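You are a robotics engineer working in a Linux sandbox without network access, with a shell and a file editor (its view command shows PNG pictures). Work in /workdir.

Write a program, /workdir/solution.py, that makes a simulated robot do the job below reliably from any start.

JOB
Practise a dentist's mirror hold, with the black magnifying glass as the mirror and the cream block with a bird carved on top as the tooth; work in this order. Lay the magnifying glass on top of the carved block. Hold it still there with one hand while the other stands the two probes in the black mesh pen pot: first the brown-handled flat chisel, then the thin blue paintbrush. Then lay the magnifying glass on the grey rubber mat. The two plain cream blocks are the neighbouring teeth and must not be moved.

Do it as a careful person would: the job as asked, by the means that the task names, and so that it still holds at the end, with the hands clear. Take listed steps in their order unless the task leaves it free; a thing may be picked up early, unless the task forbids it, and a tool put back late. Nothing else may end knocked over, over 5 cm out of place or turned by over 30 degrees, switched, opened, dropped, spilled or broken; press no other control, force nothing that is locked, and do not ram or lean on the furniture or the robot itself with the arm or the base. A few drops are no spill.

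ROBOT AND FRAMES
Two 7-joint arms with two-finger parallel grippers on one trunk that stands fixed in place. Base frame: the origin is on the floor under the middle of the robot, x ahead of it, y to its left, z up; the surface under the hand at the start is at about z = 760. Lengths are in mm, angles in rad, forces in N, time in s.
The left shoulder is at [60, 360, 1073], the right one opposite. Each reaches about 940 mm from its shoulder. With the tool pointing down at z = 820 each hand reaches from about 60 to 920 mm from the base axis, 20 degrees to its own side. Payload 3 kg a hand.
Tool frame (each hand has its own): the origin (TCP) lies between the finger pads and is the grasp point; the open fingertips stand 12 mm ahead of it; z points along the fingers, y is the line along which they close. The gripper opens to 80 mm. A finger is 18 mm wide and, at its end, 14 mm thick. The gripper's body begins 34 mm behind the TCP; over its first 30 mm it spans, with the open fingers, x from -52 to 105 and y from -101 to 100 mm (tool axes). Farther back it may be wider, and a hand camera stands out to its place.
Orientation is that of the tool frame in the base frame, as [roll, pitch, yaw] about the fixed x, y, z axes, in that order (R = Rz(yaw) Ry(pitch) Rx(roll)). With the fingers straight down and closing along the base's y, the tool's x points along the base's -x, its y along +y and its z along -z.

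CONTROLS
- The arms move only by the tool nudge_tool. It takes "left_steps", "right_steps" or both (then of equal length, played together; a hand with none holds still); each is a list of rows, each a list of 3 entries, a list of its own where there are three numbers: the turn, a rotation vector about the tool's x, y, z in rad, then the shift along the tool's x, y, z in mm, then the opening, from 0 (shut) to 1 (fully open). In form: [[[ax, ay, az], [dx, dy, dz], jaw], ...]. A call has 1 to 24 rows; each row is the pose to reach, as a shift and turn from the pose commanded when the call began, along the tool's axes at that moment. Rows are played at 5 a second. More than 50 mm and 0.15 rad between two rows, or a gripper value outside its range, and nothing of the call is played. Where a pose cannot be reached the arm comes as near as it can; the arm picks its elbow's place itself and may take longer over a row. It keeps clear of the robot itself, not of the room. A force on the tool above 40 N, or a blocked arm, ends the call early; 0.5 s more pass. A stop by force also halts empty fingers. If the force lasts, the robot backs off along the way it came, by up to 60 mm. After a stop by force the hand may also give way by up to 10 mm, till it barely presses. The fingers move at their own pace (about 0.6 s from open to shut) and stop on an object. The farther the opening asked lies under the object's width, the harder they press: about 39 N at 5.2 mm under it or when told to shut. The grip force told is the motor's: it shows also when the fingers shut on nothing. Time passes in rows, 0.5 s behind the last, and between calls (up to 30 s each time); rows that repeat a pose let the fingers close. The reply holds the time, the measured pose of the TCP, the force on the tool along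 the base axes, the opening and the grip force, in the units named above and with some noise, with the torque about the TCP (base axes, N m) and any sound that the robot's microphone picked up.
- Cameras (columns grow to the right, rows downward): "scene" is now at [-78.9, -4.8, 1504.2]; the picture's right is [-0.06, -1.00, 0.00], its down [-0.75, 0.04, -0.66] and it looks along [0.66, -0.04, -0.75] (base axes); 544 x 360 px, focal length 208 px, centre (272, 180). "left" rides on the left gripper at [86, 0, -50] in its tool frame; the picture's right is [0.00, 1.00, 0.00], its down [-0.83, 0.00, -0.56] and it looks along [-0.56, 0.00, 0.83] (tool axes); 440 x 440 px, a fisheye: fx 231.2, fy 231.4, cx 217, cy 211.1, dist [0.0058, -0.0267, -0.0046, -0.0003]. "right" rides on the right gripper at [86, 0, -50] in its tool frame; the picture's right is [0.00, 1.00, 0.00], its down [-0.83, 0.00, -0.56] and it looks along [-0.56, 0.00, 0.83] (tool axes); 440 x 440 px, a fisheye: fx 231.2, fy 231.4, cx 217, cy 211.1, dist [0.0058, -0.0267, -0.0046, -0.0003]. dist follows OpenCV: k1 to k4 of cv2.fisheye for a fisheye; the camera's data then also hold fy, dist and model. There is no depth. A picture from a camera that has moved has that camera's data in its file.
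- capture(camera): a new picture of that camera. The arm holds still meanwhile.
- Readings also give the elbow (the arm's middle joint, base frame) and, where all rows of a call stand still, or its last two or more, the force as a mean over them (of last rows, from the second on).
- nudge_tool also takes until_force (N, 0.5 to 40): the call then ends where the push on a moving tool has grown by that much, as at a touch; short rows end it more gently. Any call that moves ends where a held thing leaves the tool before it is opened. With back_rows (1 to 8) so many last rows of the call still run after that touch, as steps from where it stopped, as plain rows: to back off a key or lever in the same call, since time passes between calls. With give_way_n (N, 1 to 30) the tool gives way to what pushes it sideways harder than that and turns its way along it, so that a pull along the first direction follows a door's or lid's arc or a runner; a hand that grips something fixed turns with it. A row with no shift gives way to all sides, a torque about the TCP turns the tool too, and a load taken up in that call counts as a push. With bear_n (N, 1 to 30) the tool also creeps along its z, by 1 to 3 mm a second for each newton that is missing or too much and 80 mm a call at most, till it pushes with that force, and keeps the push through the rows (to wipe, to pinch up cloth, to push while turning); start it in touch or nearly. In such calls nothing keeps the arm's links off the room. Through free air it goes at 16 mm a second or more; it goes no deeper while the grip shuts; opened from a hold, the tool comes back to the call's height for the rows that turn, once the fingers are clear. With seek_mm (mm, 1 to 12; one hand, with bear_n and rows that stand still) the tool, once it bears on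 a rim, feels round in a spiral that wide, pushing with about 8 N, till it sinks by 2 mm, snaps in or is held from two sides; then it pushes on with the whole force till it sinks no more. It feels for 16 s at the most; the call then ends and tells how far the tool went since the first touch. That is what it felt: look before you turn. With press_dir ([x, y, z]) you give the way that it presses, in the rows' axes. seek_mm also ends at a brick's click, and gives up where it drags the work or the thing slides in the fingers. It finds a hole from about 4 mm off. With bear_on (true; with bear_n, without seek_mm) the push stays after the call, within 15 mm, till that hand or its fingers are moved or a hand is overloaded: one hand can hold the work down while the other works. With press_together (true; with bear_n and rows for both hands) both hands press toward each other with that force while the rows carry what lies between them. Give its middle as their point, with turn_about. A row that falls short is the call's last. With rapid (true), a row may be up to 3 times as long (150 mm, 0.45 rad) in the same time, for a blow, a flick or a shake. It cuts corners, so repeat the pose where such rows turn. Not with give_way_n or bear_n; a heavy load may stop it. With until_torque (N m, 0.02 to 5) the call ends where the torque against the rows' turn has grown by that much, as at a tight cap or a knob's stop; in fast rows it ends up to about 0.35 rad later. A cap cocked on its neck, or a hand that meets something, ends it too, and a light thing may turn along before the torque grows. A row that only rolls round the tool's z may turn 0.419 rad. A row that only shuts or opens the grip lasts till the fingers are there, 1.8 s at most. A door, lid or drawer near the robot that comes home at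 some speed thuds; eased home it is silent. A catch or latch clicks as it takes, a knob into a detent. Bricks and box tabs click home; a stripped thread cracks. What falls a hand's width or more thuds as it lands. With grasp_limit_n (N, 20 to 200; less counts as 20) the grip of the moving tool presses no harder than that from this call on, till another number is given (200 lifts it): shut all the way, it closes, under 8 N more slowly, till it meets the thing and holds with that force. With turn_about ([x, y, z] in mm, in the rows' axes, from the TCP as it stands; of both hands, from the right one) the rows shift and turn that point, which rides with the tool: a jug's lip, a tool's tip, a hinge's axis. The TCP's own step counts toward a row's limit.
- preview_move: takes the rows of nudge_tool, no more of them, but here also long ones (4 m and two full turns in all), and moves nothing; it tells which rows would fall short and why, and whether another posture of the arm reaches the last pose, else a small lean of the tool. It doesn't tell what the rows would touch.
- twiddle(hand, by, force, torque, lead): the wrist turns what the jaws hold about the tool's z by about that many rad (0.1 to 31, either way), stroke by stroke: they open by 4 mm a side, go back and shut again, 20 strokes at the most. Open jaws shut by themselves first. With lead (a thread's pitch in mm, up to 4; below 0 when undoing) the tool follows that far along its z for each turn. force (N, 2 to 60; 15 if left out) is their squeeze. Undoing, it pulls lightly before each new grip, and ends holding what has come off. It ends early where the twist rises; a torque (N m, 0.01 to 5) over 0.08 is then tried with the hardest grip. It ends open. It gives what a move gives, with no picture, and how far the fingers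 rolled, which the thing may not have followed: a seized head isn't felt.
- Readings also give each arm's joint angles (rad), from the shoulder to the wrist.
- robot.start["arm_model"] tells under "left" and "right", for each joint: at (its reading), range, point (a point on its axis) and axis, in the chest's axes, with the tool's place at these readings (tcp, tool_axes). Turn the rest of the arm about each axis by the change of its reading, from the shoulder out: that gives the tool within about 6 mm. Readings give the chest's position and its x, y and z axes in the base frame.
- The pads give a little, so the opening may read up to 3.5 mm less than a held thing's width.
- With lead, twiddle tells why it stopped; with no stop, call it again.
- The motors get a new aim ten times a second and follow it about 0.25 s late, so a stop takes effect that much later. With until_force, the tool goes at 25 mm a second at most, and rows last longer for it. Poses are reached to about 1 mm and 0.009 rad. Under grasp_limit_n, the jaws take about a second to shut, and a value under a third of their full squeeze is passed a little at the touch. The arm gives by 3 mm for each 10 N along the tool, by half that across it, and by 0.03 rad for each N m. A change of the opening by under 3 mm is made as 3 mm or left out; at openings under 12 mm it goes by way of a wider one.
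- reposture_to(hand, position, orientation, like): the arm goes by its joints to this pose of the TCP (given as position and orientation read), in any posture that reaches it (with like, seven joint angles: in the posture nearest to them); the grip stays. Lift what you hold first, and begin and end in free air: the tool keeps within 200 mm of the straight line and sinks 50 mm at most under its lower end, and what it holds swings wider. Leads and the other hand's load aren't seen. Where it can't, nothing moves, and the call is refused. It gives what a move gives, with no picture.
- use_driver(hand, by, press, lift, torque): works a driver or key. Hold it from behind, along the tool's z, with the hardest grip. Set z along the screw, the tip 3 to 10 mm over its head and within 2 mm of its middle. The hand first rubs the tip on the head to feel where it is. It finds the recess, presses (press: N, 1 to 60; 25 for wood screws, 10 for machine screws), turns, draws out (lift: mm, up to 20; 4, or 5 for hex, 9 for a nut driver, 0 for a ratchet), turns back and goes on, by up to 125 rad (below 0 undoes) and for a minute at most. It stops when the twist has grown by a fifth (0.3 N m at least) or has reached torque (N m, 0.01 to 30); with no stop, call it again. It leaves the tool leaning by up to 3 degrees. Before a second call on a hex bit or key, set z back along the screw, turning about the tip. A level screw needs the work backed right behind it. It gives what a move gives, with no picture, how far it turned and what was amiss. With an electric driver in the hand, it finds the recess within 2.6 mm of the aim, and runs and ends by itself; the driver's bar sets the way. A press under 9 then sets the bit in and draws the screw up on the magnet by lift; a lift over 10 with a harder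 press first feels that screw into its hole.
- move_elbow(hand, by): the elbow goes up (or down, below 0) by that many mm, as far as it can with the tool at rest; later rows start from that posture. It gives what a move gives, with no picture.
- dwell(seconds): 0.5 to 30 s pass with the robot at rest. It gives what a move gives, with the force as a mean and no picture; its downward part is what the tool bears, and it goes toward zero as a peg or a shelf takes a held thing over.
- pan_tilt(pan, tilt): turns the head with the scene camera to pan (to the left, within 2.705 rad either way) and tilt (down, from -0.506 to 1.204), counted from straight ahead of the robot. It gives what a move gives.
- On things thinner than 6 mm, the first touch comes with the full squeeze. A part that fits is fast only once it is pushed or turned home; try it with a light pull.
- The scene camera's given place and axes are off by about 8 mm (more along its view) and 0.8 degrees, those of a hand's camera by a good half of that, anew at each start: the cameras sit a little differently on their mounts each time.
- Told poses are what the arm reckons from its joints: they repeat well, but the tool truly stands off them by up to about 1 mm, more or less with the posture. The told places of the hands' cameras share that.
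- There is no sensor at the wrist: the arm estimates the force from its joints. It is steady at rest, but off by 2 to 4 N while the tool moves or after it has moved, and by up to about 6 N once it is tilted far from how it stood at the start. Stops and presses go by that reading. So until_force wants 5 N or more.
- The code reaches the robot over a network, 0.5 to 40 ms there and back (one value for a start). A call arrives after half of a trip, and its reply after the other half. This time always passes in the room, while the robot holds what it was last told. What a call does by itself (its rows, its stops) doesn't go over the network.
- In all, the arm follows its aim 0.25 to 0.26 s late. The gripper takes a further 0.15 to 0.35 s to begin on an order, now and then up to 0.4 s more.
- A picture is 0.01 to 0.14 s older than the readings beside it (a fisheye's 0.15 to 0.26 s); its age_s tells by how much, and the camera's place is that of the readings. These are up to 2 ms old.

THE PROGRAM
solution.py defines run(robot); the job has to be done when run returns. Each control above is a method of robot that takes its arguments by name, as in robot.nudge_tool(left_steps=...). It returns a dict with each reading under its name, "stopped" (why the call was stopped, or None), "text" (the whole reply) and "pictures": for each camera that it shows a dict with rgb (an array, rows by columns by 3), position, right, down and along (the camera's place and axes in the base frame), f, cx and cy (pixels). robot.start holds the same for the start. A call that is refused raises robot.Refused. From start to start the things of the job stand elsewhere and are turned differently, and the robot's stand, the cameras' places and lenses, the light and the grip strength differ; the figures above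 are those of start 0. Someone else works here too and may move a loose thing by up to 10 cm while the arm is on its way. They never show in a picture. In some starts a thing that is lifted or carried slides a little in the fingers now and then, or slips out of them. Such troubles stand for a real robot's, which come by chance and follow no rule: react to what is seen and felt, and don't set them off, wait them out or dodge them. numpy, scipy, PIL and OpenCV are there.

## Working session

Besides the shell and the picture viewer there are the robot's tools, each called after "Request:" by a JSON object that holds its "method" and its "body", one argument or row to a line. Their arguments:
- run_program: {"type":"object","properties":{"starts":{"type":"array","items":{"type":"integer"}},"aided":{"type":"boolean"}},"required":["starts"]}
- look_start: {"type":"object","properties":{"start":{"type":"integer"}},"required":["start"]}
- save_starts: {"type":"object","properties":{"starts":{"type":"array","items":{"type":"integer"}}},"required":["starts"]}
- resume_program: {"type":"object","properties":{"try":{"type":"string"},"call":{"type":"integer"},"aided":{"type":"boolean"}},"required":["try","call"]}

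Start 0 reads:
time: 0.0
left_position: [602.4, 290.5, 1070.5]
left_orientation: [3.142, 0.0, -3.141]
left_ft_force: [0.0, 0.0, 0.0]
left_ft_torque: [0.0, 0.0, 0.0]
left_gripper_width: 79.9
left_grasp_force: 0.0
left_joint angles: [0.077, -0.002, 0.051, 2.072, 0.0, 1.072, 0.127]
left_elbow: [141.9, 350.1, 1389.1]
right_position: [454.2, -247.5, 1113.0]
right_orientation: [-3.141, 0.0, 3.141]
right_ft_force: [0.0, 0.0, 0.0]
right_ft_torque: [0.0, 0.0, 0.0]
right_gripper_width: 79.9
right_grasp_force: 0.0
right_joint angles: [0.168, -0.454, 0.098, 2.423, 0.047, 1.173, 0.237]
right_elbow: [-5.0, -363.0, 1393.0]
chest position: [0.1, -0.1, 1073.0]
chest axes: [[1.0, 0.0, 0.0], [0.0, 1.0, 0.0], [0.0, 0.0, 1.0]]
head pan, tilt: [-0.056, 0.848]
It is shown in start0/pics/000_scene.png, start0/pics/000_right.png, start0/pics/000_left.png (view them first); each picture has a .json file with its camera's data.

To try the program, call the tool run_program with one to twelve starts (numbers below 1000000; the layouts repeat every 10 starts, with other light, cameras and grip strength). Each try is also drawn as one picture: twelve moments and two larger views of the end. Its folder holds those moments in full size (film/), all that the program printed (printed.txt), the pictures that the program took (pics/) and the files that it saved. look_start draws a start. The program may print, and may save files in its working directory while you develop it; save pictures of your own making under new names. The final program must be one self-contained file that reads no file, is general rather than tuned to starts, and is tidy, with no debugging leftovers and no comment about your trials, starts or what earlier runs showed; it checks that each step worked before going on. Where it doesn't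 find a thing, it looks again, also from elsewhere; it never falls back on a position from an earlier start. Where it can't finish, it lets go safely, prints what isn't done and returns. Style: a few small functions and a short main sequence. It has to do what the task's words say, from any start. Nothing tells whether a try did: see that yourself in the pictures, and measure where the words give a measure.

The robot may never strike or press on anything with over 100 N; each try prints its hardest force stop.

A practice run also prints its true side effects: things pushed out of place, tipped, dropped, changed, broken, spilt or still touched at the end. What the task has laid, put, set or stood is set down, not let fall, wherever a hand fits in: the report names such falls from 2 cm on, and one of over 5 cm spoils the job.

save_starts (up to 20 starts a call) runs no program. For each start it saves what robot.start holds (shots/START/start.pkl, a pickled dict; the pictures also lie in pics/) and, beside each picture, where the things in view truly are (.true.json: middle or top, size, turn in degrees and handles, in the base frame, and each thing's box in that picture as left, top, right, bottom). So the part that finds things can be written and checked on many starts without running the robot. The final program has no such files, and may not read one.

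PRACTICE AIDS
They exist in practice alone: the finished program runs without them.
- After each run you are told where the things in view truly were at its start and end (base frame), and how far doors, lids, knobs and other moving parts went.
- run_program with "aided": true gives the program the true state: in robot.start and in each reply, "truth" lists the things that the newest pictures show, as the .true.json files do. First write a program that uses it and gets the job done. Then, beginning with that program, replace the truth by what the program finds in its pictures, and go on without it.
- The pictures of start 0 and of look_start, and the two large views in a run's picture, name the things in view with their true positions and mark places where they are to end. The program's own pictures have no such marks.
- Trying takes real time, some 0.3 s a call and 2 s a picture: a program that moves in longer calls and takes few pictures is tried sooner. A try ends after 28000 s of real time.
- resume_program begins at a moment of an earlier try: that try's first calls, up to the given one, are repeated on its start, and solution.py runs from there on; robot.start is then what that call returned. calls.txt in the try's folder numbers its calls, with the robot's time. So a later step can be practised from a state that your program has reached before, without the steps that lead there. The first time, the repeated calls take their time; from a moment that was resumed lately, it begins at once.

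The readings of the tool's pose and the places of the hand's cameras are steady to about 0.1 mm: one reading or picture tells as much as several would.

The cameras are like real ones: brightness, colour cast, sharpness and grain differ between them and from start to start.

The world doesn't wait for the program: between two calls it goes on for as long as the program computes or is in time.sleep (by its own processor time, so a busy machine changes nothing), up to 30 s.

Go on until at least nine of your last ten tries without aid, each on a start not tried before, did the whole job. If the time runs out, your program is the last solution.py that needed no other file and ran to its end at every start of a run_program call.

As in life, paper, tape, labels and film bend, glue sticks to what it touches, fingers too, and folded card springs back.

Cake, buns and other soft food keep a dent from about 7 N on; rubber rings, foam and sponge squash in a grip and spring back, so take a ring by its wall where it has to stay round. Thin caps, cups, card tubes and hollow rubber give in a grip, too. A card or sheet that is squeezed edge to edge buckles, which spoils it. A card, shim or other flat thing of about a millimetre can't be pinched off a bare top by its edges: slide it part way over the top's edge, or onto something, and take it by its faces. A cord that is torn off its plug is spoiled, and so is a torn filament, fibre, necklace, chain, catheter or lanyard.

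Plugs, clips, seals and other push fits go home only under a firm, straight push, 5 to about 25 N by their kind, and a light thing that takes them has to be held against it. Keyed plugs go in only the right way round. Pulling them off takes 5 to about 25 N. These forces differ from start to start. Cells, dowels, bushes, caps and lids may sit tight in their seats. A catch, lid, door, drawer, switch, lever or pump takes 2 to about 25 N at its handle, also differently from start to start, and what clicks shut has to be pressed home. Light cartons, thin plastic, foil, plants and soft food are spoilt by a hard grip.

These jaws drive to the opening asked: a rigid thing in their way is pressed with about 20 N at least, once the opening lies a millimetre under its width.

```bash
cd /workdir; ls -laR . | head -50; cat start0/pics/*.json
```

```text
.:
total 16
drwxr-xr-x  4 agent agent 4096 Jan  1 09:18 .
drwxr-xr-x 22 root  root  4096 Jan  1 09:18 ..
drwxr-xr-x  2 agent agent 4096 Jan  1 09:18 pics
drwxr-xr-x  3 agent agent 4096 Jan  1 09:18 start0

./pics:
total 8
drwxr-xr-x 2 agent agent 4096 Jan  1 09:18 .
drwxr-xr-x 4 agent agent 4096 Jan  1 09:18 ..

./start0:
total 12
drwxr-xr-x 3 agent agent 4096 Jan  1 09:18 .
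drwxr-xr-x 4 agent agent 4096 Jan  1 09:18 ..
drwxr-xr-x 2 agent agent 4096 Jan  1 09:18 pics

./start0/pics:
total 924
drwxr-xr-x 2 agent agent   4096 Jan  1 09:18 .
drwxr-xr-x 3 agent agent   4096 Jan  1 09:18 ..
-rw-r--r-- 1 agent agent    271 Jan  1  1970 000_left.json
-rw-r--r-- 1 agent agent 264330 Jan  1  1970 000_left.png
-rw-r--r-- 1 agent agent    268 Jan  1  1970 000_right.json
-rw-r--r-- 1 agent agent 312540 Jan  1  1970 000_right.png
-rw-r--r-- 1 agent agent    196 Jan  1  1970 000_scene.json
-rw-r--r-- 1 agent agent 342940 Jan  1  1970 000_scene.png
{"position": [516.1, 291.1, 1120.8], "right": [0.0003, 1.0, 0.0012], "down": [0.8262, -0.0008, 0.5633], "along": [0.5633, 0.0007, -0.8262], "f": 231.2, "cx": 217.0, "cy": 211.1, "fy": 231.4, "dist": [0.0058, -0.0267, -0.0046, -0.0003], "model": "fisheye", "age_s": 0.217}{"position": [368.3, -248.0, 1162.4], "right": [0.0, 1.0, 0.001], "down": [0.8265, -0.0007, 0.5629], "along": [0.5629, 0.0009, -0.8265], "f": 231.2, "cx": 217.0, "cy": 211.1, "fy": 231.4, "dist": [0.0058, -0.0267, -0.0046, -0.0003], "model": "fisheye", "age_s": 0.231}{"position": [-78.9, -4.8, 1504.2], "right": [-0.0564, -0.9984, 0.0], "down": [-0.7484, 0.0423, -0.6619], "along": [0.6608, -0.0373, -0.7496], "f": 207.5, "cx": 272.0, "cy": 180.0, "age_s": 0.071}
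```

View /workdir/start0/pics/000_scene.png

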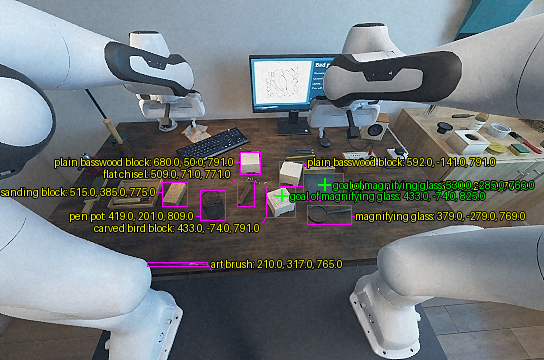

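View /workdir/start0/pics/000_right.png

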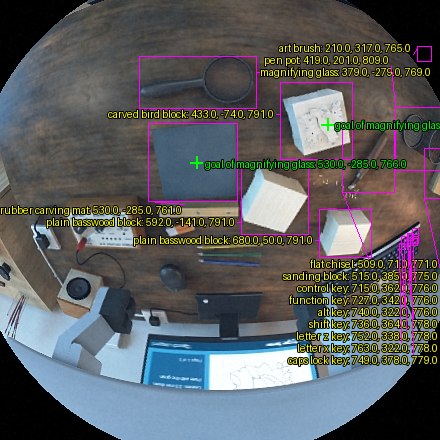

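View /workdir/start0/pics/000_left.png

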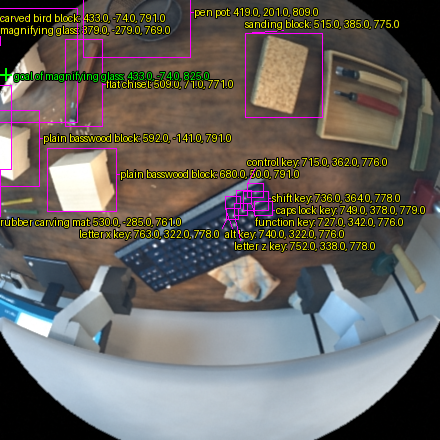

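Request:
{"method": "save_starts", "body": {
  "starts": [0,1,2,3,4,5,6,7,8,9,10,11,12,13,14,15,16,17,18,19]
}}

```text
shots/0: start.pkl, pics/000_scene.true.json, pics/000_right.true.json, pics/000_left.true.json
shots/1: start.pkl, pics/000_scene.true.json, pics/000_right.true.json, pics/000_left.true.json
shots/2: start.pkl, pics/000_scene.true.json, pics/000_right.true.json, pics/000_left.true.json
shots/3: start.pkl, pics/000_scene.true.json, pics/000_right.true.json, pics/000_left.true.json
shots/4: start.pkl, pics/000_scene.true.json, pics/000_right.true.json, pics/000_left.true.json
shots/5: start.pkl, pics/000_scene.true.json, pics/000_right.true.json, pics/000_left.true.json
shots/6: start.pkl, pics/000_scene.true.json, pics/000_right.true.json, pics/000_left.true.json
shots/7: start.pkl, pics/000_scene.true.json, pics/000_right.true.json, pics/000_left.true.json
shots/8: start.pkl, pics/000_scene.true.json, pics/000_right.true.json, pics/000_left.true.json
shots/9: start.pkl, pics/000_scene.true.json, pics/000_right.true.json, pics/000_left.true.json
shots/10: start.pkl, pics/000_scene.true.json, pics/000_right.true.json, pics/000_left.true.json
shots/11: start.pkl, pics/000_scene.true.json, pics/000_right.true.json, pics/000_left.true.json
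shots/12: start.pkl, pics/000_scene.true.json, pics/000_right.true.json, pics/000_left.true.json
shots/13: start.pkl, pics/000_scene.true.json, pics/000_right.true.json, pics/000_left.true.json
shots/14: start.pkl, pics/000_scene.true.json, pics/000_right.true.json, pics/000_left.true.json
shots/15: start.pkl, pics/000_scene.true.json, pics/000_right.true.json, pics/000_left.true.json
shots/16: start.pkl, pics/000_scene.true.json, pics/000_right.true.json, pics/000_left.true.json
shots/17: start.pkl, pics/000_scene.true.json, pics/000_right.true.json, pics/000_left.true.json
shots/18: start.pkl, pics/000_scene.true.json, pics/000_right.true.json, pics/000_left.true.json
shots/19: start.pkl, pics/000_scene.true.json, pics/000_right.true.json, pics/000_left.true.json
```

```bash
cd /workdir; ls -R shots | head -40; nproc; free -g; python3 -c "import cv2, scipy, numpy, sys; print(cv2.__version__, scipy.__version__, numpy.__version__, sys.version)"; pip list 2>/dev/null
```

```text
shots:
0
1
10
11
12
13
14
15
16
17
18
19
2
3
4
5
6
7
8
9

shots/0:
pics
start.pkl

shots/0/pics:
000_left.json
000_left.png
000_left.true.json
000_right.json
000_right.png
000_right.true.json
000_scene.json
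000_scene.png
000_scene.true.json

shots/1:
pics
start.pkl
2
               total        used        free      shared  buff/cache   available
Mem:               3           0           3           0           0           3
Swap:              0           0           0
4.12.0 1.16.1 2.3.5 3.13.15 (main, Aug  5 2026, 12:25:43) [GCC 15.3.0]
```

```bash
cd /workdir; cat shots/0/pics/000_scene.true.json; echo; python3 -c "
import pickle
s=pickle.load(open('shots/0/start.pkl','rb'))
for k,v in s.items():
    if k!='pictures': print(k,':',v)
for k,v in s['pictures'].items(): print(k,{a:(b if a!='rgb' else b.shape) for a,b in v.items()})
"
```

```text
{"time_s": 0.0, "things": [{"name": "magnifying glass", "centre": [379.0, -279.0, 769.0], "size": [190.0, 83.0, 18.0], "yaw": 96.0, "tilt": 0, "foot_top_z": [760.0, 778.0], "handles": [[384.0, -326.0, 769.0]], "box": [307, 205, 351, 224]}, {"name": "carved bird block", "centre": [433.0, -74.0, 791.0], "size": [90.0, 90.0, 62.0], "yaw": -70.0, "tilt": 0, "foot_top_z": [760.0, 822.0], "box": [266, 187, 295, 217]}, {"name": "flat chisel", "centre": [509.0, 71.0, 771.0], "size": [150.0, 21.0, 21.0], "yaw": -25.0, "tilt": 0, "foot_top_z": [760.0, 781.0], "box": [237, 181, 254, 206]}, {"name": "pen pot", "centre": [419.0, 201.0, 809.0], "size": [80.0, 80.0, 98.0], "yaw": -170.0, "tilt": 0, "foot_top_z": [760.0, 858.0], "box": [200, 190, 225, 220]}, {"name": "art brush", "centre": [210.0, 317.0, 765.0], "size": [225.0, 9.0, 10.0], "yaw": -97.0, "tilt": 0, "foot_top_z": [760.0, 770.0], "box": [147, 262, 207, 266]}, {"name": "rubber carving mat", "centre": [530.0, -285.0, 761.0], "size": [150.0, 150.0, 3.0], "yaw": -87.0, "tilt": 0, "foot_top_z": [760.0, 763.0], "box": [303, 173, 343, 200]}, {"name": "plain basswood block", "centre": [680.0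, 50.0, 791.0], "size": [90.0, 90.0, 62.0], "yaw": -90.0, "tilt": 0, "foot_top_z": [760.0, 822.0], "box": [240, 152, 260, 174]}, {"name": "plain basswood block", "centre": [592.0, -141.0, 791.0], "size": [90.0, 90.0, 62.0], "yaw": -21.0, "tilt": 0, "foot_top_z": [760.0, 822.0], "box": [279, 161, 303, 186]}, {"name": "sanding block", "centre": [515.0, 385.0, 775.0], "size": [110.0, 62.0, 30.0], "yaw": -10.0, "tilt": 0, "foot_top_z": [760.0, 790.0], "box": [162, 182, 187, 206]}, {"name": "control key", "centre": [715.0, 362.0, 776.0], "handles": [[715.0, 362.0, 780.0]], "moves": "slides", "axis": [0.0, 0.0, -1.0], "now": -0.0, "shut_open": [0.0, 3.0]}, {"name": "function key", "centre": [727.0, 342.0, 776.0], "handles": [[727.0, 342.0, 780.0]], "moves": "slides", "axis": [0.0, 0.0, -1.0], "now": -0.0, "shut_open": [0.0, 3.0]}, {"name": "alt key", "centre": [740.0, 322.0, 776.0], "handles": [[740.0, 322.0, 780.0]], "moves": "slides", "axis": [0.0, 0.0, -1.0], "now": -0.0, "shut_open": [0.0, 3.0]}, {"name": "shift key", "centre": [736.0, 364.0, 778.0], "handles": [[736.0, 364.0, 781.0]], "moves": "slides", "axis": [0.0, 0.0, -1.0], "now": -0.0, "shut_open": [0.0, 3.0]}, {"name": "letter z key", "centre": [752.0, 338.0, 778.0], "handles": [[752.0, 338.0, 781.0]], "moves": "slides", "axis": [0.0, 0.0, -1.0], "now": -0.0, "shut_open": [0.0, 3.0]}, {"name": "letter x key", "centre": [763.0, 322.0, 778.0], "handles": [[763.0, 322.0, 781.0]], "moves": "slides", "axis": [0.0, 0.0, -1.0], "now": -0.0, "shut_open": [0.0, 3.0]}, {"name": "caps lock key", "centre": [749.0, 378.0, 779.0], "handles": [[749.0, 378.0, 783.0]], "moves": "slides", "axis": [0.0, 0.0, -1.0], "now": -0.0, "shut_open": [0.0, 3.0]}]}
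stopped : None
text : time: 0.0
left_position: [602.4, 290.5, 1070.5]
left_orientation: [3.142, 0.0, -3.141]
left_ft_force: [0.0, 0.0, 0.0]
left_ft_torque: [0.0, 0.0, 0.0]
left_gripper_width: 79.9
left_grasp_force: 0.0
left_joint angles: [0.077, -0.002, 0.051, 2.072, 0.0, 1.072, 0.127]
left_elbow: [141.9, 350.1, 1389.1]
right_position: [454.2, -247.5, 1113.0]
right_orientation: [-3.141, 0.0, 3.141]
right_ft_force: [0.0, 0.0, 0.0]
right_ft_torque: [0.0, 0.0, 0.0]
right_gripper_width: 79.9
right_grasp_force: 0.0
right_joint angles: [0.168, -0.454, 0.098, 2.423, 0.047, 1.173, 0.237]
right_elbow: [-5.0, -363.0, 1393.0]
chest position: [0.1, -0.1, 1073.0]
chest axes: [[1.0, 0.0, 0.0], [0.0, 1.0, 0.0], [0.0, 0.0, 1.0]]
head pan, tilt: [-0.056, 0.848]
time : 0.0
left_position : [602.4, 290.5, 1070.5]
left_orientation : [3.142, 0.0, -3.141]
left_ft_force : [0.0, 0.0, 0.0]
left_ft_torque : [0.0, 0.0, 0.0]
left_gripper_width : 79.9
left_grasp_force : 0.0
left_joint angles : [0.077, -0.002, 0.051, 2.072, 0.0, 1.072, 0.127]
left_elbow : [141.9, 350.1, 1389.1]
right_position : [454.2, -247.5, 1113.0]
right_orientation : [-3.141, 0.0, 3.141]
right_ft_force : [0.0, 0.0, 0.0]
right_ft_torque : [0.0, 0.0, 0.0]
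right_gripper_width : 79.9
right_grasp_force : 0.0
right_joint angles : [0.168, -0.454, 0.098, 2.423, 0.047, 1.173, 0.237]
right_elbow : [-5.0, -363.0, 1393.0]
chest position : [0.1, -0.1, 1073.0]
chest axes : [[1.0, 0.0, 0.0], [0.0, 1.0, 0.0], [0.0, 0.0, 1.0]]
head pan, tilt : [-0.056, 0.848]
arm_model : {'left': {'at': [0.07697, -0.00105, 0.05027, 2.07153, -0.00017, 1.07093, 0.12758], 'range': [[-2.86234, 2.86234], [-1.72788, 1.72788], [-2.86234, 2.86234], [0.10472, 3.03687], [-2.86234, 2.86234], [-0.57596, 3.12414], [-3.64774, 2.07694]], 'point': [[60.0, 360.0, 0.0], [60.0, 360.0, 0.0], [59.7, 360.0, 316.0], [141.5, 349.6, 316.1], [515.0, 301.8, 204.5], [515.0, 301.8, 204.5], [602.3, 290.6, 97.5]], 'axis': [[0.0, 0.0, -1.0], [0.0769, 0.997, 0.0], [0.001, -0.0001, -1.0], [0.1269, 0.9919, 0.0001], [-0.8706, 0.1113, 0.4792], [0.127, 0.9919, 0.0003], [-0.0001, -0.0003, 1.0]], 'slides': [False, False, False, False, False, False, False], 'tcp': [602.4, 290.7, -2.5], 'tool_axes': [[-1.0, -0.0002, -0.0001], [-0.0002, 1.0, 0.0003], [0.0001, 0.0003, -1.0]]}, 'right': {'at': [0.16755, -0.45379, 0.09844, 2.42182, 0.04695, 1.17234, 0.23719], 'range': [[-2.86234, 2.86234], [-1.72788, 1.72788], [-2.86234, 2.86234], [0.10472, 3.03687], [-2.86234, 2.86234], [-0.57596, 3.12414], [-3.64774, 2.07694]], 'point': [[60.0, -360.0, 0.0], [60.0, -360.0, 0.0], [-76.6, -383.1, 284.0], [-5.2, -362.8, 320.0], [368.9, -268.1, 246.9], [368.9, -268.1, 246.9], [454.4, -247.4, 139.9]], 'axis': [[0.0, 0.0, 1.0], [-0.1667, 0.986, 0.0], [-0.4323, -0.0731, 0.8988], [-0.253, 0.9665, -0.0431], [0.8956, 0.2171, -0.3882], [-0.2355, 0.9719, 0.0002], [-0.0003, 0.0001, -1.0]], 'slides': [False, False, False, False, False, False, False], 'tcp': [454.4, -247.4, 39.9], 'tool_axes': [[-1.0, -0.0005, 0.0003], [-0.0005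, 1.0, 0.0001], [-0.0003, 0.0001, -1.0]]}}
scene {'position': array([ -78.9,   -4.8, 1504.2]), 'right': array([-0.0564, -0.9984,  0.    ]), 'down': array([-0.7484,  0.0423, -0.6619]), 'along': array([ 0.6608, -0.0373, -0.7496]), 'f': 207.5, 'cx': 272.0, 'cy': 180.0, 'age_s': 0.071, 'rgb': (360, 544, 3)}
right {'position': array([ 368.3, -248. , 1162.4]), 'right': array([0.   , 1.   , 0.001]), 'down': array([ 8.265e-01, -7.000e-04,  5.629e-01]), 'along': array([ 0.5629,  0.0009, -0.8265]), 'f': 231.2, 'cx': 217.0, 'cy': 211.1, 'fy': 231.4, 'dist': array([ 0.0058, -0.0267, -0.0046, -0.0003]), 'model': 'fisheye', 'age_s': 0.231, 'rgb': (440, 440, 3)}
left {'position': array([ 516.1,  291.1, 1120.8]), 'right': array([3.0e-04, 1.0e+00, 1.2e-03]), 'down': array([ 8.262e-01, -8.000e-04,  5.633e-01]), 'along': array([ 5.633e-01,  7.000e-04, -8.262e-01]), 'f': 231.2, 'cx': 217.0, 'cy': 211.1, 'fy': 231.4, 'dist': array([ 0.0058, -0.0267, -0.0046, -0.0003]), 'model': 'fisheye', 'age_s': 0.217, 'rgb': (440, 440, 3)}
```

```bash
cd /workdir; cat > t1.py <<'E'
import pickle, json, numpy as np, cv2
for i in range(20):
    s=pickle.load(open(f'shots/{i}/start.pkl','rb'))
    print('---',i,s['left_position'],s['right_position'],s['head pan, tilt'],s['chest position'], s['pictures']['scene']['position'], s['pictures']['scene']['f'], s['pictures']['left']['f'])
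    seen={}
    for c in ['scene','left','right']:
        for t in json.load(open(f'shots/{i}/pics/000_{c}.true.json'))['things']:
            if 'size' in t:
                seen.setdefault((t['name'],tuple(t['centre'])),[t,[]])[1].append(c)
    for k,(t,c) in seen.items():
        print('   ',t['name'],t['centre'],t['size'],t['yaw'],t.get('handles',''),c)
E
python3 t1.py
```

```text
--- 0 [602.4, 290.5, 1070.5] [454.2, -247.5, 1113.0] [-0.056, 0.848] [0.1, -0.1, 1073.0] [ -78.9   -4.8 1504.2] 207.5 231.2
    magnifying glass [379.0, -279.0, 769.0] [190.0, 83.0, 18.0] 96.0 [[384.0, -326.0, 769.0]] ['scene', 'left', 'right']
    carved bird block [433.0, -74.0, 791.0] [90.0, 90.0, 62.0] -70.0  ['scene', 'left', 'right']
    flat chisel [509.0, 71.0, 771.0] [150.0, 21.0, 21.0] -25.0  ['scene', 'left', 'right']
    pen pot [419.0, 201.0, 809.0] [80.0, 80.0, 98.0] -170.0  ['scene', 'left', 'right']
    art brush [210.0, 317.0, 765.0] [225.0, 9.0, 10.0] -97.0  ['scene', 'left', 'right']
    rubber carving mat [530.0, -285.0, 761.0] [150.0, 150.0, 3.0] -87.0  ['scene', 'left', 'right']
    plain basswood block [680.0, 50.0, 791.0] [90.0, 90.0, 62.0] -90.0  ['scene', 'left', 'right']
    plain basswood block [592.0, -141.0, 791.0] [90.0, 90.0, 62.0] -21.0  ['scene', 'left', 'right']
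    sanding block [515.0, 385.0, 775.0] [110.0, 62.0, 30.0] -10.0  ['scene', 'left', 'right']
--- 1 [627.4, 138.1, 1176.9] [486.1, -322.6, 1113.3] [-0.126, 0.984] [-0.0, -0.0, 1073.0] [ -88.2   -9.7 1493.2] 273.6 231.2
    magnifying glass [353.0, -448.0, 769.0] [190.0, 83.0, 18.0] -32.0 [[313.0, -423.0, 769.0]] ['scene', 'left', 'right']
    carved bird block [516.0, -146.0, 791.0] [90.0, 90.0, 62.0] -6.0  ['scene', 'left', 'right']
    flat chisel [559.0, 71.0, 771.0] [150.0, 21.0, 21.0] -25.0  ['scene', 'left', 'right']
    pen pot [393.0, 207.0, 809.0] [80.0, 80.0, 98.0] 57.0  ['scene', 'left', 'right']
    art brush [292.0, -51.0, 765.0] [225.0, 9.0, 10.0] 60.0  ['scene', 'left', 'right']
    rubber carving mat [565.0, -314.0, 761.0] [150.0, 150.0, 3.0] 81.0  ['scene', 'left', 'right']
    plain basswood block [730.0, 50.0, 791.0] [90.0, 90.0, 62.0] -90.0  ['scene', 'left', 'right']
    plain basswood block [698.0, -139.0, 791.0] [90.0, 90.0, 62.0] -16.0  ['scene', 'left', 'right']
    eraser [730.0, -330.0, 766.0] [62.0, 22.0, 12.0] -70.0  ['scene', 'left', 'right']
    amplifier [700.0, -500.0, 787.0] [170.0, 110.0, 55.0] -90.0  ['scene', 'left', 'right']
    speaker plug [727.0, -552.0, 826.0] [15.0, 15.0, 46.0] -90.0  ['scene', 'left', 'right']
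--- 2 [588.8, 188.2, 1131.9] [493.1, -279.7, 1113.1] [0.122, 0.984] [0.0, -0.0, 1072.9] [ -88.2    9.4 1493.1] 247.5 231.2
    magnifying glass [324.0, -206.0, 769.0] [190.0, 83.0, 18.0] 104.0 [[335.0, -252.0, 769.0]] ['scene', 'left', 'right']
    carved bird block [568.0, -98.0, 791.0] [90.0, 90.0, 62.0] 87.0  ['scene', 'left', 'right']
    flat chisel [609.0, 121.0, 771.0] [150.0, 21.0, 21.0] -25.0  ['scene', 'left', 'right']
    pen pot [321.0, 378.0, 809.0] [80.0, 80.0, 98.0] -92.0  ['scene', 'left', 'right']
    art brush [449.0, 8.0, 765.0] [225.0, 9.0, 10.0] 108.0  ['scene', 'left', 'right']
    rubber carving mat [538.0, -284.0, 761.0] [150.0, 150.0, 3.0] -82.0  ['scene', 'left', 'right']
    plain basswood block [780.0, 100.0, 791.0] [90.0, 90.0, 62.0] -90.0  ['scene', 'left', 'right']
    plain basswood block [696.0, -92.0, 791.0] [90.0, 90.0, 62.0] 23.0  ['scene', 'left', 'right']
    sanding block [615.0, 435.0, 775.0] [110.0, 62.0, 30.0] -10.0  ['scene', 'left', 'right']
    amplifier [750.0, -450.0, 787.0] [170.0, 110.0, 55.0] -90.0  ['scene', 'left', 'right']
--- 3 [649.2, 242.8, 1109.7] [496.1, -177.9, 1071.6] [0.187, 1.033] [-0.0, 0.1, 1073.0] [ -92.4   13.6 1489.5] 250.8 231.2
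    magnifying glass [364.0, -72.0, 769.0] [190.0, 83.0, 18.0] -22.0 [[320.0, -54.0, 769.0]] ['scene', 'left', 'right']
    carved bird block [570.0, -87.0, 791.0] [90.0, 90.0, 62.0] -180.0  ['scene', 'left', 'right']
    flat chisel [609.0, 21.0, 771.0] [150.0, 21.0, 21.0] -25.0  ['scene', 'left', 'right']
    pen pot [441.0, 298.0, 809.0] [80.0, 80.0, 98.0] 25.0  ['scene', 'left', 'right']
    art brush [391.0, 100.0, 765.0] [225.0, 9.0, 10.0] -31.0  ['scene', 'left', 'right']
    rubber carving mat [630.0, -335.0, 761.0] [150.0, 150.0, 3.0] -87.0  ['scene', 'left', 'right']
    plain basswood block [694.0, 155.0, 791.0] [90.0, 90.0, 62.0] 1.0  ['scene', 'left', 'right']
    plain basswood block [740.0, -202.0, 791.0] [90.0, 90.0, 62.0] 175.0  ['scene', 'left', 'right']
    sanding block [615.0, 335.0, 775.0] [110.0, 62.0, 30.0] -10.0  ['scene', 'left', 'right']
--- 4 [667.0, 125.4, 1157.4] [546.7, -382.8, 1070.4] [-0.045, 0.916] [0.1, -0.0, 1073.0] [ -83.    -3.7 1498.6] 270.1 231.2
    magnifying glass [420.0, -435.0, 769.0] [190.0, 83.0, 18.0] 112.0 [[438.0, -479.0, 769.0]] ['scene', 'left', 'right']
    carved bird block [570.0, -79.0, 791.0] [90.0, 90.0, 62.0] -112.0  ['scene', 'left', 'right']
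    flat chisel [609.0, 71.0, 771.0] [150.0, 21.0, 21.0] -25.0  ['scene', 'left', 'right']
    pen pot [333.0, 322.0, 809.0] [80.0, 80.0, 98.0] 128.0  ['scene', 'left', 'right']
    art brush [465.0, 34.0, 765.0] [225.0, 9.0, 10.0] -79.0  ['scene', 'left', 'right']
    rubber carving mat [617.0, -302.0, 761.0] [150.0, 150.0, 3.0] 103.0  ['scene', 'left', 'right']
    plain basswood block [644.0, 204.0, 791.0] [90.0, 90.0, 62.0] 135.0  ['scene', 'left', 'right']
    plain basswood block [745.0, -141.0, 791.0] [90.0, 90.0, 62.0] -102.0  ['scene', 'left', 'right']
    amplifier [750.0, -500.0, 787.0] [170.0, 110.0, 55.0] -90.0  ['scene', 'left', 'right']
    speaker plug [777.0, -552.0, 826.0] [15.0, 15.0, 46.0] -90.0  ['scene', 'left', 'right']
    eraser [780.0, -330.0, 766.0] [62.0, 22.0, 12.0] -70.0  ['scene', 'left', 'right']
--- 5 [549.9, 162.3, 1151.0] [583.8, -279.4, 1155.8] [0.01, 0.756] [0.0, -0.1, 1072.9] [-7.3800e+01  1.0000e+00  1.5123e+03] 220.6 231.2
    magnifying glass [427.0, -354.0, 769.0] [190.0, 83.0, 18.0] -117.0 [[448.0, -311.0, 769.0]] ['scene', 'left', 'right']
    carved bird block [531.0, -91.0, 791.0] [90.0, 90.0, 62.0] -103.0  ['scene', 'left', 'right']
    flat chisel [609.0, 71.0, 771.0] [150.0, 21.0, 21.0] -25.0  ['scene', 'left', 'right']
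    pen pot [428.0, 444.0, 809.0] [80.0, 80.0, 98.0] -79.0  ['scene', 'left', 'right']
    art brush [374.0, 70.0, 765.0] [225.0, 9.0, 10.0] 79.0  ['scene', 'left', 'right']
    rubber carving mat [630.0, -285.0, 761.0] [150.0, 150.0, 3.0] -87.0  ['scene', 'left', 'right']
    plain basswood block [683.0, 190.0, 791.0] [90.0, 90.0, 62.0] -47.0  ['scene', 'left', 'right']
    plain basswood block [730.0, -125.0, 791.0] [90.0, 90.0, 62.0] -172.0  ['scene', 'left', 'right']
    eraser [780.0, -330.0, 766.0] [62.0, 22.0, 12.0] -70.0  ['scene', 'left', 'right']
    sanding block [615.0, 385.0, 775.0] [110.0, 62.0, 30.0] -10.0  ['scene', 'left', 'right']
--- 6 [636.7, 212.0, 1149.0] [546.1, -190.9, 1165.9] [0.087, 0.911] [0.0, -0.0, 1073.1] [ -83.     7.1 1498.9] 230.4 231.2
    magnifying glass [274.0, -140.0, 769.0] [190.0, 83.0, 18.0] 123.0 [[300.0, -180.0, 769.0]] ['scene', 'left', 'right']
    carved bird block [465.0, -59.0, 791.0] [90.0, 90.0, 62.0] -145.0  ['scene', 'left', 'right']
    flat chisel [509.0, 71.0, 771.0] [150.0, 21.0, 21.0] -25.0  ['scene', 'left', 'right']
    pen pot [359.0, 316.0, 809.0] [80.0, 80.0, 98.0] 73.0  ['scene', 'left', 'right']
    art brush [362.0, 131.0, 765.0] [225.0, 9.0, 10.0] -80.0  ['scene', 'left', 'right']
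    rubber carving mat [530.0, -285.0, 761.0] [150.0, 150.0, 3.0] -87.0  ['scene', 'left', 'right']
    plain basswood block [680.0, 50.0, 791.0] [90.0, 90.0, 62.0] -90.0  ['scene', 'left', 'right']
    plain basswood block [639.0, -133.0, 791.0] [90.0, 90.0, 62.0] 49.0  ['scene', 'left', 'right']
--- 7 [332.2, 50.5, 1155.0] [559.9, -351.4, 1164.7] [-0.279, 0.96] [-0.3, -0.0, 1073.0] [ -88.8  -21.5 1495.1] 261.6 231.2
    magnifying glass [350.0, -445.0, 769.0] [190.0, 83.0, 18.0] -72.0 [[335.0, -400.0, 769.0]] ['scene', 'left', 'right']
    carved bird block [526.0, -181.0, 791.0] [90.0, 90.0, 62.0] -171.0  ['scene', 'left', 'right']
    flat chisel [559.0, 71.0, 771.0] [150.0, 21.0, 21.0] -25.0  ['scene', 'left', 'right']
    pen pot [411.0, 263.0, 809.0] [80.0, 80.0, 98.0] 100.0  ['scene', 'left', 'right']
    art brush [383.0, 23.0, 765.0] [225.0, 9.0, 10.0] -53.0  ['scene', 'left', 'right']
    rubber carving mat [585.0, -321.0, 761.0] [150.0, 150.0, 3.0] -178.0  ['scene', 'left', 'right']
    plain basswood block [730.0, 50.0, 791.0] [90.0, 90.0, 62.0] -90.0  ['scene', 'left', 'right']
    plain basswood block [693.0, -122.0, 791.0] [90.0, 90.0, 62.0] 112.0  ['scene', 'left', 'right']
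    speaker plug [727.0, -553.0, 826.0] [15.0, 15.0, 46.0] -90.0  ['scene', 'left', 'right']
    amplifier [700.0, -500.0, 787.0] [170.0, 110.0, 55.0] -90.0  ['scene', 'left', 'right']
    eraser [730.0, -330.0, 766.0] [62.0, 22.0, 12.0] -70.0  ['scene', 'left', 'right']
--- 8 [513.9, 253.6, 1094.0] [609.7, -266.7, 1137.4] [0.086, 0.937] [-0.0, -0.2, 1073.0] [ -84.6    6.8 1496.8] 233.4 231.2
    magnifying glass [378.0, -320.0, 769.0] [190.0, 83.0, 18.0] -16.0 [[332.0, -307.0, 769.0]] ['scene', 'left', 'right']
    carved bird block [641.0, -78.0, 791.0] [90.0, 90.0, 62.0] -174.0  ['scene', 'left', 'right']
    flat chisel [609.0, 121.0, 771.0] [150.0, 21.0, 21.0] -25.0  ['scene', 'left', 'right']
    pen pot [414.0, 483.0, 809.0] [80.0, 80.0, 98.0] -172.0  ['scene', 'left', 'right']
    art brush [323.0, 183.0, 765.0] [225.0, 9.0, 10.0] 106.0  ['scene', 'left', 'right']
    rubber carving mat [623.0, -277.0, 761.0] [150.0, 150.0, 3.0] -90.0  ['scene', 'left', 'right']
    plain basswood block [780.0, 100.0, 791.0] [90.0, 90.0, 62.0] -90.0  ['scene', 'left', 'right']
    plain basswood block [761.0, -111.0, 791.0] [90.0, 90.0, 62.0] 85.0  ['scene', 'left', 'right']
    sanding block [615.0, 435.0, 775.0] [110.0, 62.0, 30.0] -10.0  ['scene', 'left', 'right']
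    eraser [780.0, -280.0, 766.0] [62.0, 22.0, 12.0] -70.0  ['scene', 'left', 'right']
    amplifier [750.0, -450.0, 787.0] [170.0, 110.0, 55.0] -90.0  ['scene', 'left', 'right']
    speaker plug [777.0, -503.0, 826.0] [15.0, 15.0, 46.0] -90.0  ['scene', 'left', 'right']
    pencil [836.0, -171.0, 764.0] [7.0, 8.0, 160.0] -87.0  ['scene', 'left', 'right']
--- 9 [510.1, 161.5, 1139.4] [509.3, -231.5, 1080.2] [0.138, 0.817] [-0.3, 0.1, 1072.9] [ -77.9   12.  1506.8] 281.0 231.2
    magnifying glass [359.0, -150.0, 769.0] [190.0, 83.0, 18.0] 154.0 [[402.0, -171.0, 769.0]] ['scene', 'left', 'right']
    carved bird block [586.0, -150.0, 791.0] [90.0, 90.0, 62.0] 165.0  ['scene', 'left', 'right']
    flat chisel [559.0, 71.0, 771.0] [150.0, 21.0, 21.0] -25.0  ['scene', 'left', 'right']
    pen pot [329.0, 439.0, 809.0] [80.0, 80.0, 98.0] 158.0  ['scene', 'left', 'right']
    art brush [363.0, 56.0, 765.0] [225.0, 9.0, 10.0] -117.0  ['scene', 'left', 'right']
    rubber carving mat [554.0, -300.0, 761.0] [150.0, 150.0, 3.0] 80.0  ['scene', 'left', 'right']
    plain basswood block [730.0, 50.0, 791.0] [90.0, 90.0, 62.0] -90.0  ['scene', 'left', 'right']
    plain basswood block [710.0, -100.0, 791.0] [90.0, 90.0, 62.0] -90.0  ['scene', 'left', 'right']
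    eraser [730.0, -330.0, 766.0] [62.0, 22.0, 12.0] -70.0  ['scene', 'left', 'right']
    pencil [786.0, -220.0, 764.0] [7.0, 8.0, 160.0] -87.0  ['scene', 'left', 'right']
    sanding block [565.0, 385.0, 775.0] [110.0, 62.0, 30.0] -10.0  ['scene', 'left', 'right']
    amplifier [700.0, -500.0, 787.0] [170.0, 110.0, 55.0] -90.0  ['scene', 'left', 'right']
    pencil [815.0, -220.0, 764.0] [7.0, 8.0, 160.0] -92.0  ['scene', 'left', 'right']
--- 10 [537.3, 179.8, 1135.7] [511.0, -178.8, 1131.0] [-0.127, 1.051] [-0.0, -0.1, 1073.0] [ -93.    -9.2 1488.2] 225.4 231.2
    magnifying glass [379.0, -279.0, 769.0] [190.0, 83.0, 18.0] 96.0 [[384.0, -326.0, 769.0]] ['scene', 'left', 'right']
    carved bird block [433.0, -74.0, 791.0] [90.0, 90.0, 62.0] -70.0  ['scene', 'left', 'right']
    flat chisel [509.0, 71.0, 771.0] [150.0, 21.0, 21.0] -25.0  ['scene', 'left', 'right']
    pen pot [419.0, 201.0, 809.0] [80.0, 80.0, 98.0] -170.0  ['scene', 'left', 'right']
    art brush [210.0, 317.0, 765.0] [225.0, 9.0, 10.0] -97.0  ['scene', 'left', 'right']
    rubber carving mat [530.0, -285.0, 761.0] [150.0, 150.0, 3.0] -87.0  ['scene', 'left', 'right']
    plain basswood block [680.0, 50.0, 791.0] [90.0, 90.0, 62.0] -90.0  ['scene', 'left', 'right']
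    plain basswood block [592.0, -141.0, 791.0] [90.0, 90.0, 62.0] -21.0  ['scene', 'left', 'right']
    sanding block [515.0, 385.0, 775.0] [110.0, 62.0, 30.0] -10.0  ['scene', 'left', 'right']
    eraser [680.0, -330.0, 766.0] [62.0, 22.0, 12.0] -70.0  ['scene', 'left', 'right']
    pencil [736.0, -220.0, 764.0] [7.0, 8.0, 160.0] -87.0  ['scene', 'left', 'right']
--- 11 [334.5, 28.0, 1131.3] [406.8, -328.8, 1118.1] [-0.44, 0.829] [-0.1, 0.0, 1072.9] [ -85.9  -36.8 1505.8] 203.1 231.2
    magnifying glass [353.0, -448.0, 769.0] [190.0, 83.0, 18.0] -32.0 [[313.0, -423.0, 769.0]] ['scene', 'left', 'right']
    carved bird block [516.0, -146.0, 791.0] [90.0, 90.0, 62.0] -6.0  ['scene', 'left', 'right']
    flat chisel [559.0, 71.0, 771.0] [150.0, 21.0, 21.0] -25.0  ['scene', 'left', 'right']
    pen pot [393.0, 207.0, 809.0] [80.0, 80.0, 98.0] 57.0  ['scene', 'left', 'right']
    art brush [292.0, -51.0, 765.0] [225.0, 9.0, 10.0] 60.0  ['scene', 'left', 'right']
    rubber carving mat [565.0, -314.0, 761.0] [150.0, 150.0, 3.0] 81.0  ['scene', 'left', 'right']
    plain basswood block [730.0, 50.0, 791.0] [90.0, 90.0, 62.0] -90.0  ['scene', 'left', 'right']
    plain basswood block [698.0, -139.0, 791.0] [90.0, 90.0, 62.0] -16.0  ['scene', 'left', 'right']
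--- 12 [573.7, 268.4, 1148.8] [543.2, -273.5, 1083.0] [0.25, 0.904] [-0.2, 0.0, 1073.1] [ -84.8   20.2 1499.5] 202.7 231.2
    magnifying glass [324.0, -206.0, 769.0] [190.0, 83.0, 18.0] 103.0 [[335.0, -252.0, 769.0]] ['scene', 'left', 'right']
    carved bird block [568.0, -98.0, 791.0] [90.0, 90.0, 62.0] 87.0  ['scene', 'left', 'right']
    flat chisel [609.0, 121.0, 771.0] [150.0, 21.0, 21.0] -25.0  ['scene', 'left', 'right']
    pen pot [321.0, 378.0, 809.0] [80.0, 80.0, 98.0] -92.0  ['scene', 'left', 'right']
    art brush [449.0, 8.0, 765.0] [225.0, 9.0, 10.0] 108.0  ['scene', 'left', 'right']
    rubber carving mat [538.0, -284.0, 761.0] [150.0, 150.0, 3.0] -82.0  ['scene', 'left', 'right']
    plain basswood block [780.0, 100.0, 791.0] [90.0, 90.0, 62.0] -90.0  ['scene', 'left', 'right']
    plain basswood block [696.0, -92.0, 791.0] [90.0, 90.0, 62.0] 23.0  ['scene', 'left', 'right']
    eraser [780.0, -280.0, 766.0] [62.0, 22.0, 12.0] -70.0  ['scene', 'left', 'right']
    amplifier [750.0, -450.0, 787.0] [170.0, 110.0, 55.0] -90.0  ['scene', 'left', 'right']
    sanding block [615.0, 435.0, 775.0] [110.0, 62.0, 30.0] -10.0  ['scene', 'left', 'right']
    speaker plug [777.0, -503.0, 826.0] [15.0, 15.0, 46.0] -90.0  ['scene', 'left', 'right']
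    pencil [836.0, -171.0, 764.0] [7.0, 8.0, 160.0] -87.0  ['scene', 'left', 'right']
--- 13 [561.3, 236.9, 1171.4] [599.6, -348.6, 1079.4] [-0.103, 0.81] [0.0, -0.1, 1073.0] [ -77.    -8.9 1507.5] 226.1 231.2
    magnifying glass [364.0, -72.0, 769.0] [190.0, 83.0, 18.0] -22.0 [[320.0, -54.0, 769.0]] ['scene', 'left', 'right']
    carved bird block [570.0, -87.0, 791.0] [90.0, 90.0, 62.0] -180.0  ['scene', 'left', 'right']
    flat chisel [609.0, 21.0, 771.0] [150.0, 21.0, 21.0] -25.0  ['scene', 'left', 'right']
    pen pot [441.0, 298.0, 809.0] [80.0, 80.0, 98.0] 25.0  ['scene', 'left', 'right']
    art brush [391.0, 100.0, 765.0] [225.0, 9.0, 10.0] -31.0  ['scene', 'left', 'right']
    rubber carving mat [630.0, -335.0, 761.0] [150.0, 150.0, 3.0] -87.0  ['scene', 'left', 'right']
    plain basswood block [694.0, 155.0, 791.0] [90.0, 90.0, 62.0] 1.0  ['scene', 'left', 'right']
    plain basswood block [740.0, -202.0, 791.0] [90.0, 90.0, 62.0] 175.0  ['scene', 'left', 'right']
    eraser [780.0, -380.0, 766.0] [62.0, 22.0, 12.0] -70.0  ['scene', 'left', 'right']
    amplifier [750.0, -550.0, 787.0] [170.0, 110.0, 55.0] -90.0  ['scene', 'left', 'right']
    speaker plug [777.0, -603.0, 826.0] [15.0, 15.0, 46.0] -90.0  ['scene', 'left', 'right']
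    pencil [836.0, -271.0, 764.0] [7.0, 8.0, 160.0] -87.0  ['scene', 'left', 'right']
    sanding block [615.0, 335.0, 775.0] [110.0, 62.0, 30.0] -10.0  ['scene', 'left', 'right']
--- 14 [549.7, 151.8, 1160.6] [530.4, -305.1, 1139.2] [-0.216, 0.798] [0.0, -0.0, 1073.0] [ -78.   -18.9 1508.5] 232.3 231.2
    magnifying glass [420.0, -435.0, 769.0] [190.0, 83.0, 18.0] 112.0 [[438.0, -479.0, 769.0]] ['scene', 'left', 'right']
    carved bird block [570.0, -79.0, 791.0] [90.0, 90.0, 62.0] -112.0  ['scene', 'left', 'right']
    flat chisel [609.0, 71.0, 771.0] [150.0, 21.0, 21.0] -25.0  ['scene', 'left', 'right']
    pen pot [333.0, 322.0, 809.0] [80.0, 80.0, 98.0] 128.0  ['scene', 'left', 'right']
    art brush [465.0, 34.0, 765.0] [225.0, 9.0, 10.0] -79.0  ['scene', 'left', 'right']
    rubber carving mat [617.0, -302.0, 761.0] [150.0, 150.0, 3.0] 103.0  ['scene', 'left', 'right']
    plain basswood block [644.0, 204.0, 791.0] [90.0, 90.0, 62.0] 135.0  ['scene', 'left', 'right']
    plain basswood block [745.0, -141.0, 791.0] [90.0, 90.0, 62.0] -102.0  ['scene', 'left', 'right']
    eraser [780.0, -330.0, 766.0] [62.0, 22.0, 12.0] -70.0  ['scene', 'left', 'right']
--- 15 [653.0, 212.9, 1070.5] [624.3, -286.4, 1139.3] [-0.127, 0.84] [0.0, -0.1, 1073.0] [ -79.   -10.9 1504.8] 220.9 231.2
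    magnifying glass [427.0, -354.0, 769.0] [190.0, 83.0, 18.0] -117.0 [[448.0, -311.0, 769.0]] ['scene', 'left', 'right']
    carved bird block [531.0, -91.0, 791.0] [90.0, 90.0, 62.0] -103.0  ['scene', 'left', 'right']
    flat chisel [609.0, 71.0, 771.0] [150.0, 21.0, 21.0] -25.0  ['scene', 'left', 'right']
    pen pot [428.0, 444.0, 809.0] [80.0, 80.0, 98.0] -79.0  ['scene', 'left', 'right']
    art brush [374.0, 70.0, 765.0] [225.0, 9.0, 10.0] 79.0  ['scene', 'left', 'right']
    rubber carving mat [630.0, -285.0, 761.0] [150.0, 150.0, 3.0] -87.0  ['scene', 'left', 'right']
    plain basswood block [683.0, 190.0, 791.0] [90.0, 90.0, 62.0] -47.0  ['scene', 'left', 'right']
    plain basswood block [730.0, -125.0, 791.0] [90.0, 90.0, 62.0] -172.0  ['scene', 'left', 'right']
    sanding block [615.0, 385.0, 775.0] [110.0, 62.0, 30.0] -10.0  ['scene', 'left', 'right']
--- 16 [604.7, 269.3, 1076.1] [502.2, -249.2, 1099.0] [0.171, 1.066] [-0.1, 0.1, 1073.0] [ -94.5   12.  1487.1] 223.9 231.2
    magnifying glass [274.0, -140.0, 769.0] [190.0, 83.0, 18.0] 123.0 [[300.0, -180.0, 769.0]] ['scene', 'left', 'right']
    carved bird block [465.0, -59.0, 791.0] [90.0, 90.0, 62.0] -145.0  ['scene', 'left', 'right']
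    flat chisel [509.0, 71.0, 771.0] [150.0, 21.0, 21.0] -25.0  ['scene', 'left', 'right']
    pen pot [359.0, 316.0, 809.0] [80.0, 80.0, 98.0] 73.0  ['scene', 'left', 'right']
    art brush [362.0, 131.0, 765.0] [225.0, 9.0, 10.0] -80.0  ['scene', 'left', 'right']
    rubber carving mat [530.0, -285.0, 761.0] [150.0, 150.0, 3.0] -87.0  ['scene', 'left', 'right']
    plain basswood block [680.0, 50.0, 791.0] [90.0, 90.0, 62.0] -90.0  ['scene', 'left', 'right']
    plain basswood block [639.0, -133.0, 791.0] [90.0, 90.0, 62.0] 49.0  ['scene', 'left', 'right']
    sanding block [515.0, 385.0, 775.0] [110.0, 62.0, 30.0] -10.0  ['scene', 'left', 'right']
--- 17 [408.2, 42.8, 1078.7] [514.4, -391.9, 1109.9] [-0.288, 0.895] [0.0, 0.1, 1073.0] [ -85.   -23.4 1500.3] 221.5 231.2
    magnifying glass [350.0, -445.0, 769.0] [190.0, 83.0, 18.0] -72.0 [[335.0, -400.0, 769.0]] ['scene', 'left', 'right']
    carved bird block [526.0, -181.0, 791.0] [90.0, 90.0, 62.0] -171.0  ['scene', 'left', 'right']
    flat chisel [559.0, 71.0, 771.0] [150.0, 21.0, 21.0] -25.0  ['scene', 'left', 'right']
    pen pot [411.0, 263.0, 809.0] [80.0, 80.0, 98.0] 100.0  ['scene', 'left', 'right']
    art brush [383.0, 23.0, 765.0] [225.0, 9.0, 10.0] -53.0  ['scene', 'left', 'right']
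    rubber carving mat [585.0, -321.0, 761.0] [150.0, 150.0, 3.0] -178.0  ['scene', 'left', 'right']
    plain basswood block [730.0, 50.0, 791.0] [90.0, 90.0, 62.0] -90.0  ['scene', 'left', 'right']
    plain basswood block [693.0, -122.0, 791.0] [90.0, 90.0, 62.0] 112.0  ['scene', 'left', 'right']
    speaker plug [727.0, -553.0, 826.0] [15.0, 15.0, 46.0] -90.0  ['scene', 'left', 'right']
    amplifier [700.0, -500.0, 787.0] [170.0, 110.0, 55.0] -90.0  ['scene', 'left', 'right']
    eraser [730.0, -330.0, 766.0] [62.0, 22.0, 12.0] -70.0  ['scene', 'left', 'right']
--- 18 [620.4, 219.9, 1108.5] [540.9, -216.5, 1164.3] [0.084, 0.955] [0.1, 0.0, 1073.1] [ -83.8    6.8 1492.5] 241.1 231.2
    magnifying glass [378.0, -320.0, 769.0] [190.0, 83.0, 18.0] -16.0 [[332.0, -307.0, 769.0]] ['scene', 'left', 'right']
    carved bird block [641.0, -78.0, 791.0] [90.0, 90.0, 62.0] -174.0  ['scene', 'left', 'right']
    flat chisel [609.0, 121.0, 771.0] [150.0, 21.0, 21.0] -25.0  ['scene', 'left', 'right']
    pen pot [414.0, 483.0, 809.0] [80.0, 80.0, 98.0] -172.0  ['scene', 'left', 'right']
    art brush [323.0, 183.0, 765.0] [225.0, 9.0, 10.0] 106.0  ['scene', 'left', 'right']
    rubber carving mat [623.0, -277.0, 761.0] [150.0, 150.0, 3.0] -90.0  ['scene', 'left', 'right']
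    plain basswood block [780.0, 100.0, 791.0] [90.0, 90.0, 62.0] -90.0  ['scene', 'left', 'right']
    plain basswood block [761.0, -111.0, 791.0] [90.0, 90.0, 62.0] 85.0  ['scene', 'left', 'right']
    sanding block [615.0, 435.0, 775.0] [110.0, 62.0, 30.0] -10.0  ['scene', 'left', 'right']
--- 19 [561.9, 221.2, 1174.7] [632.8, -242.4, 1090.9] [0.105, 0.915] [0.1, 0.1, 1073.1] [ -83.4    8.4 1498.6] 262.7 231.2
    magnifying glass [359.0, -150.0, 769.0] [190.0, 83.0, 18.0] 154.0 [[402.0, -171.0, 769.0]] ['scene', 'left', 'right']
    carved bird block [586.0, -150.0, 791.0] [90.0, 90.0, 62.0] 165.0  ['scene', 'left', 'right']
    flat chisel [559.0, 71.0, 771.0] [150.0, 21.0, 21.0] -25.0  ['scene', 'left', 'right']
    pen pot [329.0, 439.0, 809.0] [80.0, 80.0, 98.0] 158.0  ['scene', 'left', 'right']
    art brush [363.0, 56.0, 765.0] [225.0, 9.0, 10.0] -117.0  ['scene', 'left', 'right']
    rubber carving mat [554.0, -300.0, 761.0] [150.0, 150.0, 3.0] 80.0  ['scene', 'left', 'right']
    plain basswood block [730.0, 50.0, 791.0] [90.0, 90.0, 62.0] -90.0  ['scene', 'left', 'right']
    plain basswood block [710.0, -100.0, 791.0] [90.0, 90.0, 62.0] -90.0  ['scene', 'left', 'right']
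    eraser [730.0, -330.0, 766.0] [62.0, 22.0, 12.0] -70.0  ['scene', 'left', 'right']
    pencil [786.0, -220.0, 764.0] [7.0, 8.0, 160.0] -87.0  ['scene', 'left', 'right']
    pencil [815.0, -220.0, 764.0] [7.0, 8.0, 160.0] -92.0  ['scene', 'left', 'right']
    pencil [844.0, -221.0, 764.0] [7.0, 8.0, 160.0] -97.0  ['scene', 'left', 'right']
    amplifier [700.0, -500.0, 787.0] [170.0, 110.0, 55.0] -90.0  ['scene', 'left', 'right']
```

```bash
cd /workdir; mkdir -p v; cat > t2.py <<'E'
import pickle, json, numpy as np, cv2
for g in range(5):
    ims=[]
    for i in range(g*4,g*4+4):
        s=pickle.load(open(f'shots/{i}/start.pkl','rb'))
        im=s['pictures']['scene']['rgb'][80:320,90:460,::-1]
        im=cv2.resize(im,None,fx=2.5,fy=2.5,interpolation=cv2.INTER_CUBIC)
        cv2.putText(im,str(i),(10,30),0,1,(0,255,255),2)
        ims.append(im)
    cv2.imwrite(f'v/scenes{g}.png',np.vstack([np.hstack(ims[:2]),np.hstack(ims[2:])]))
E
python3 t2.py
```

```text
(no output)
```

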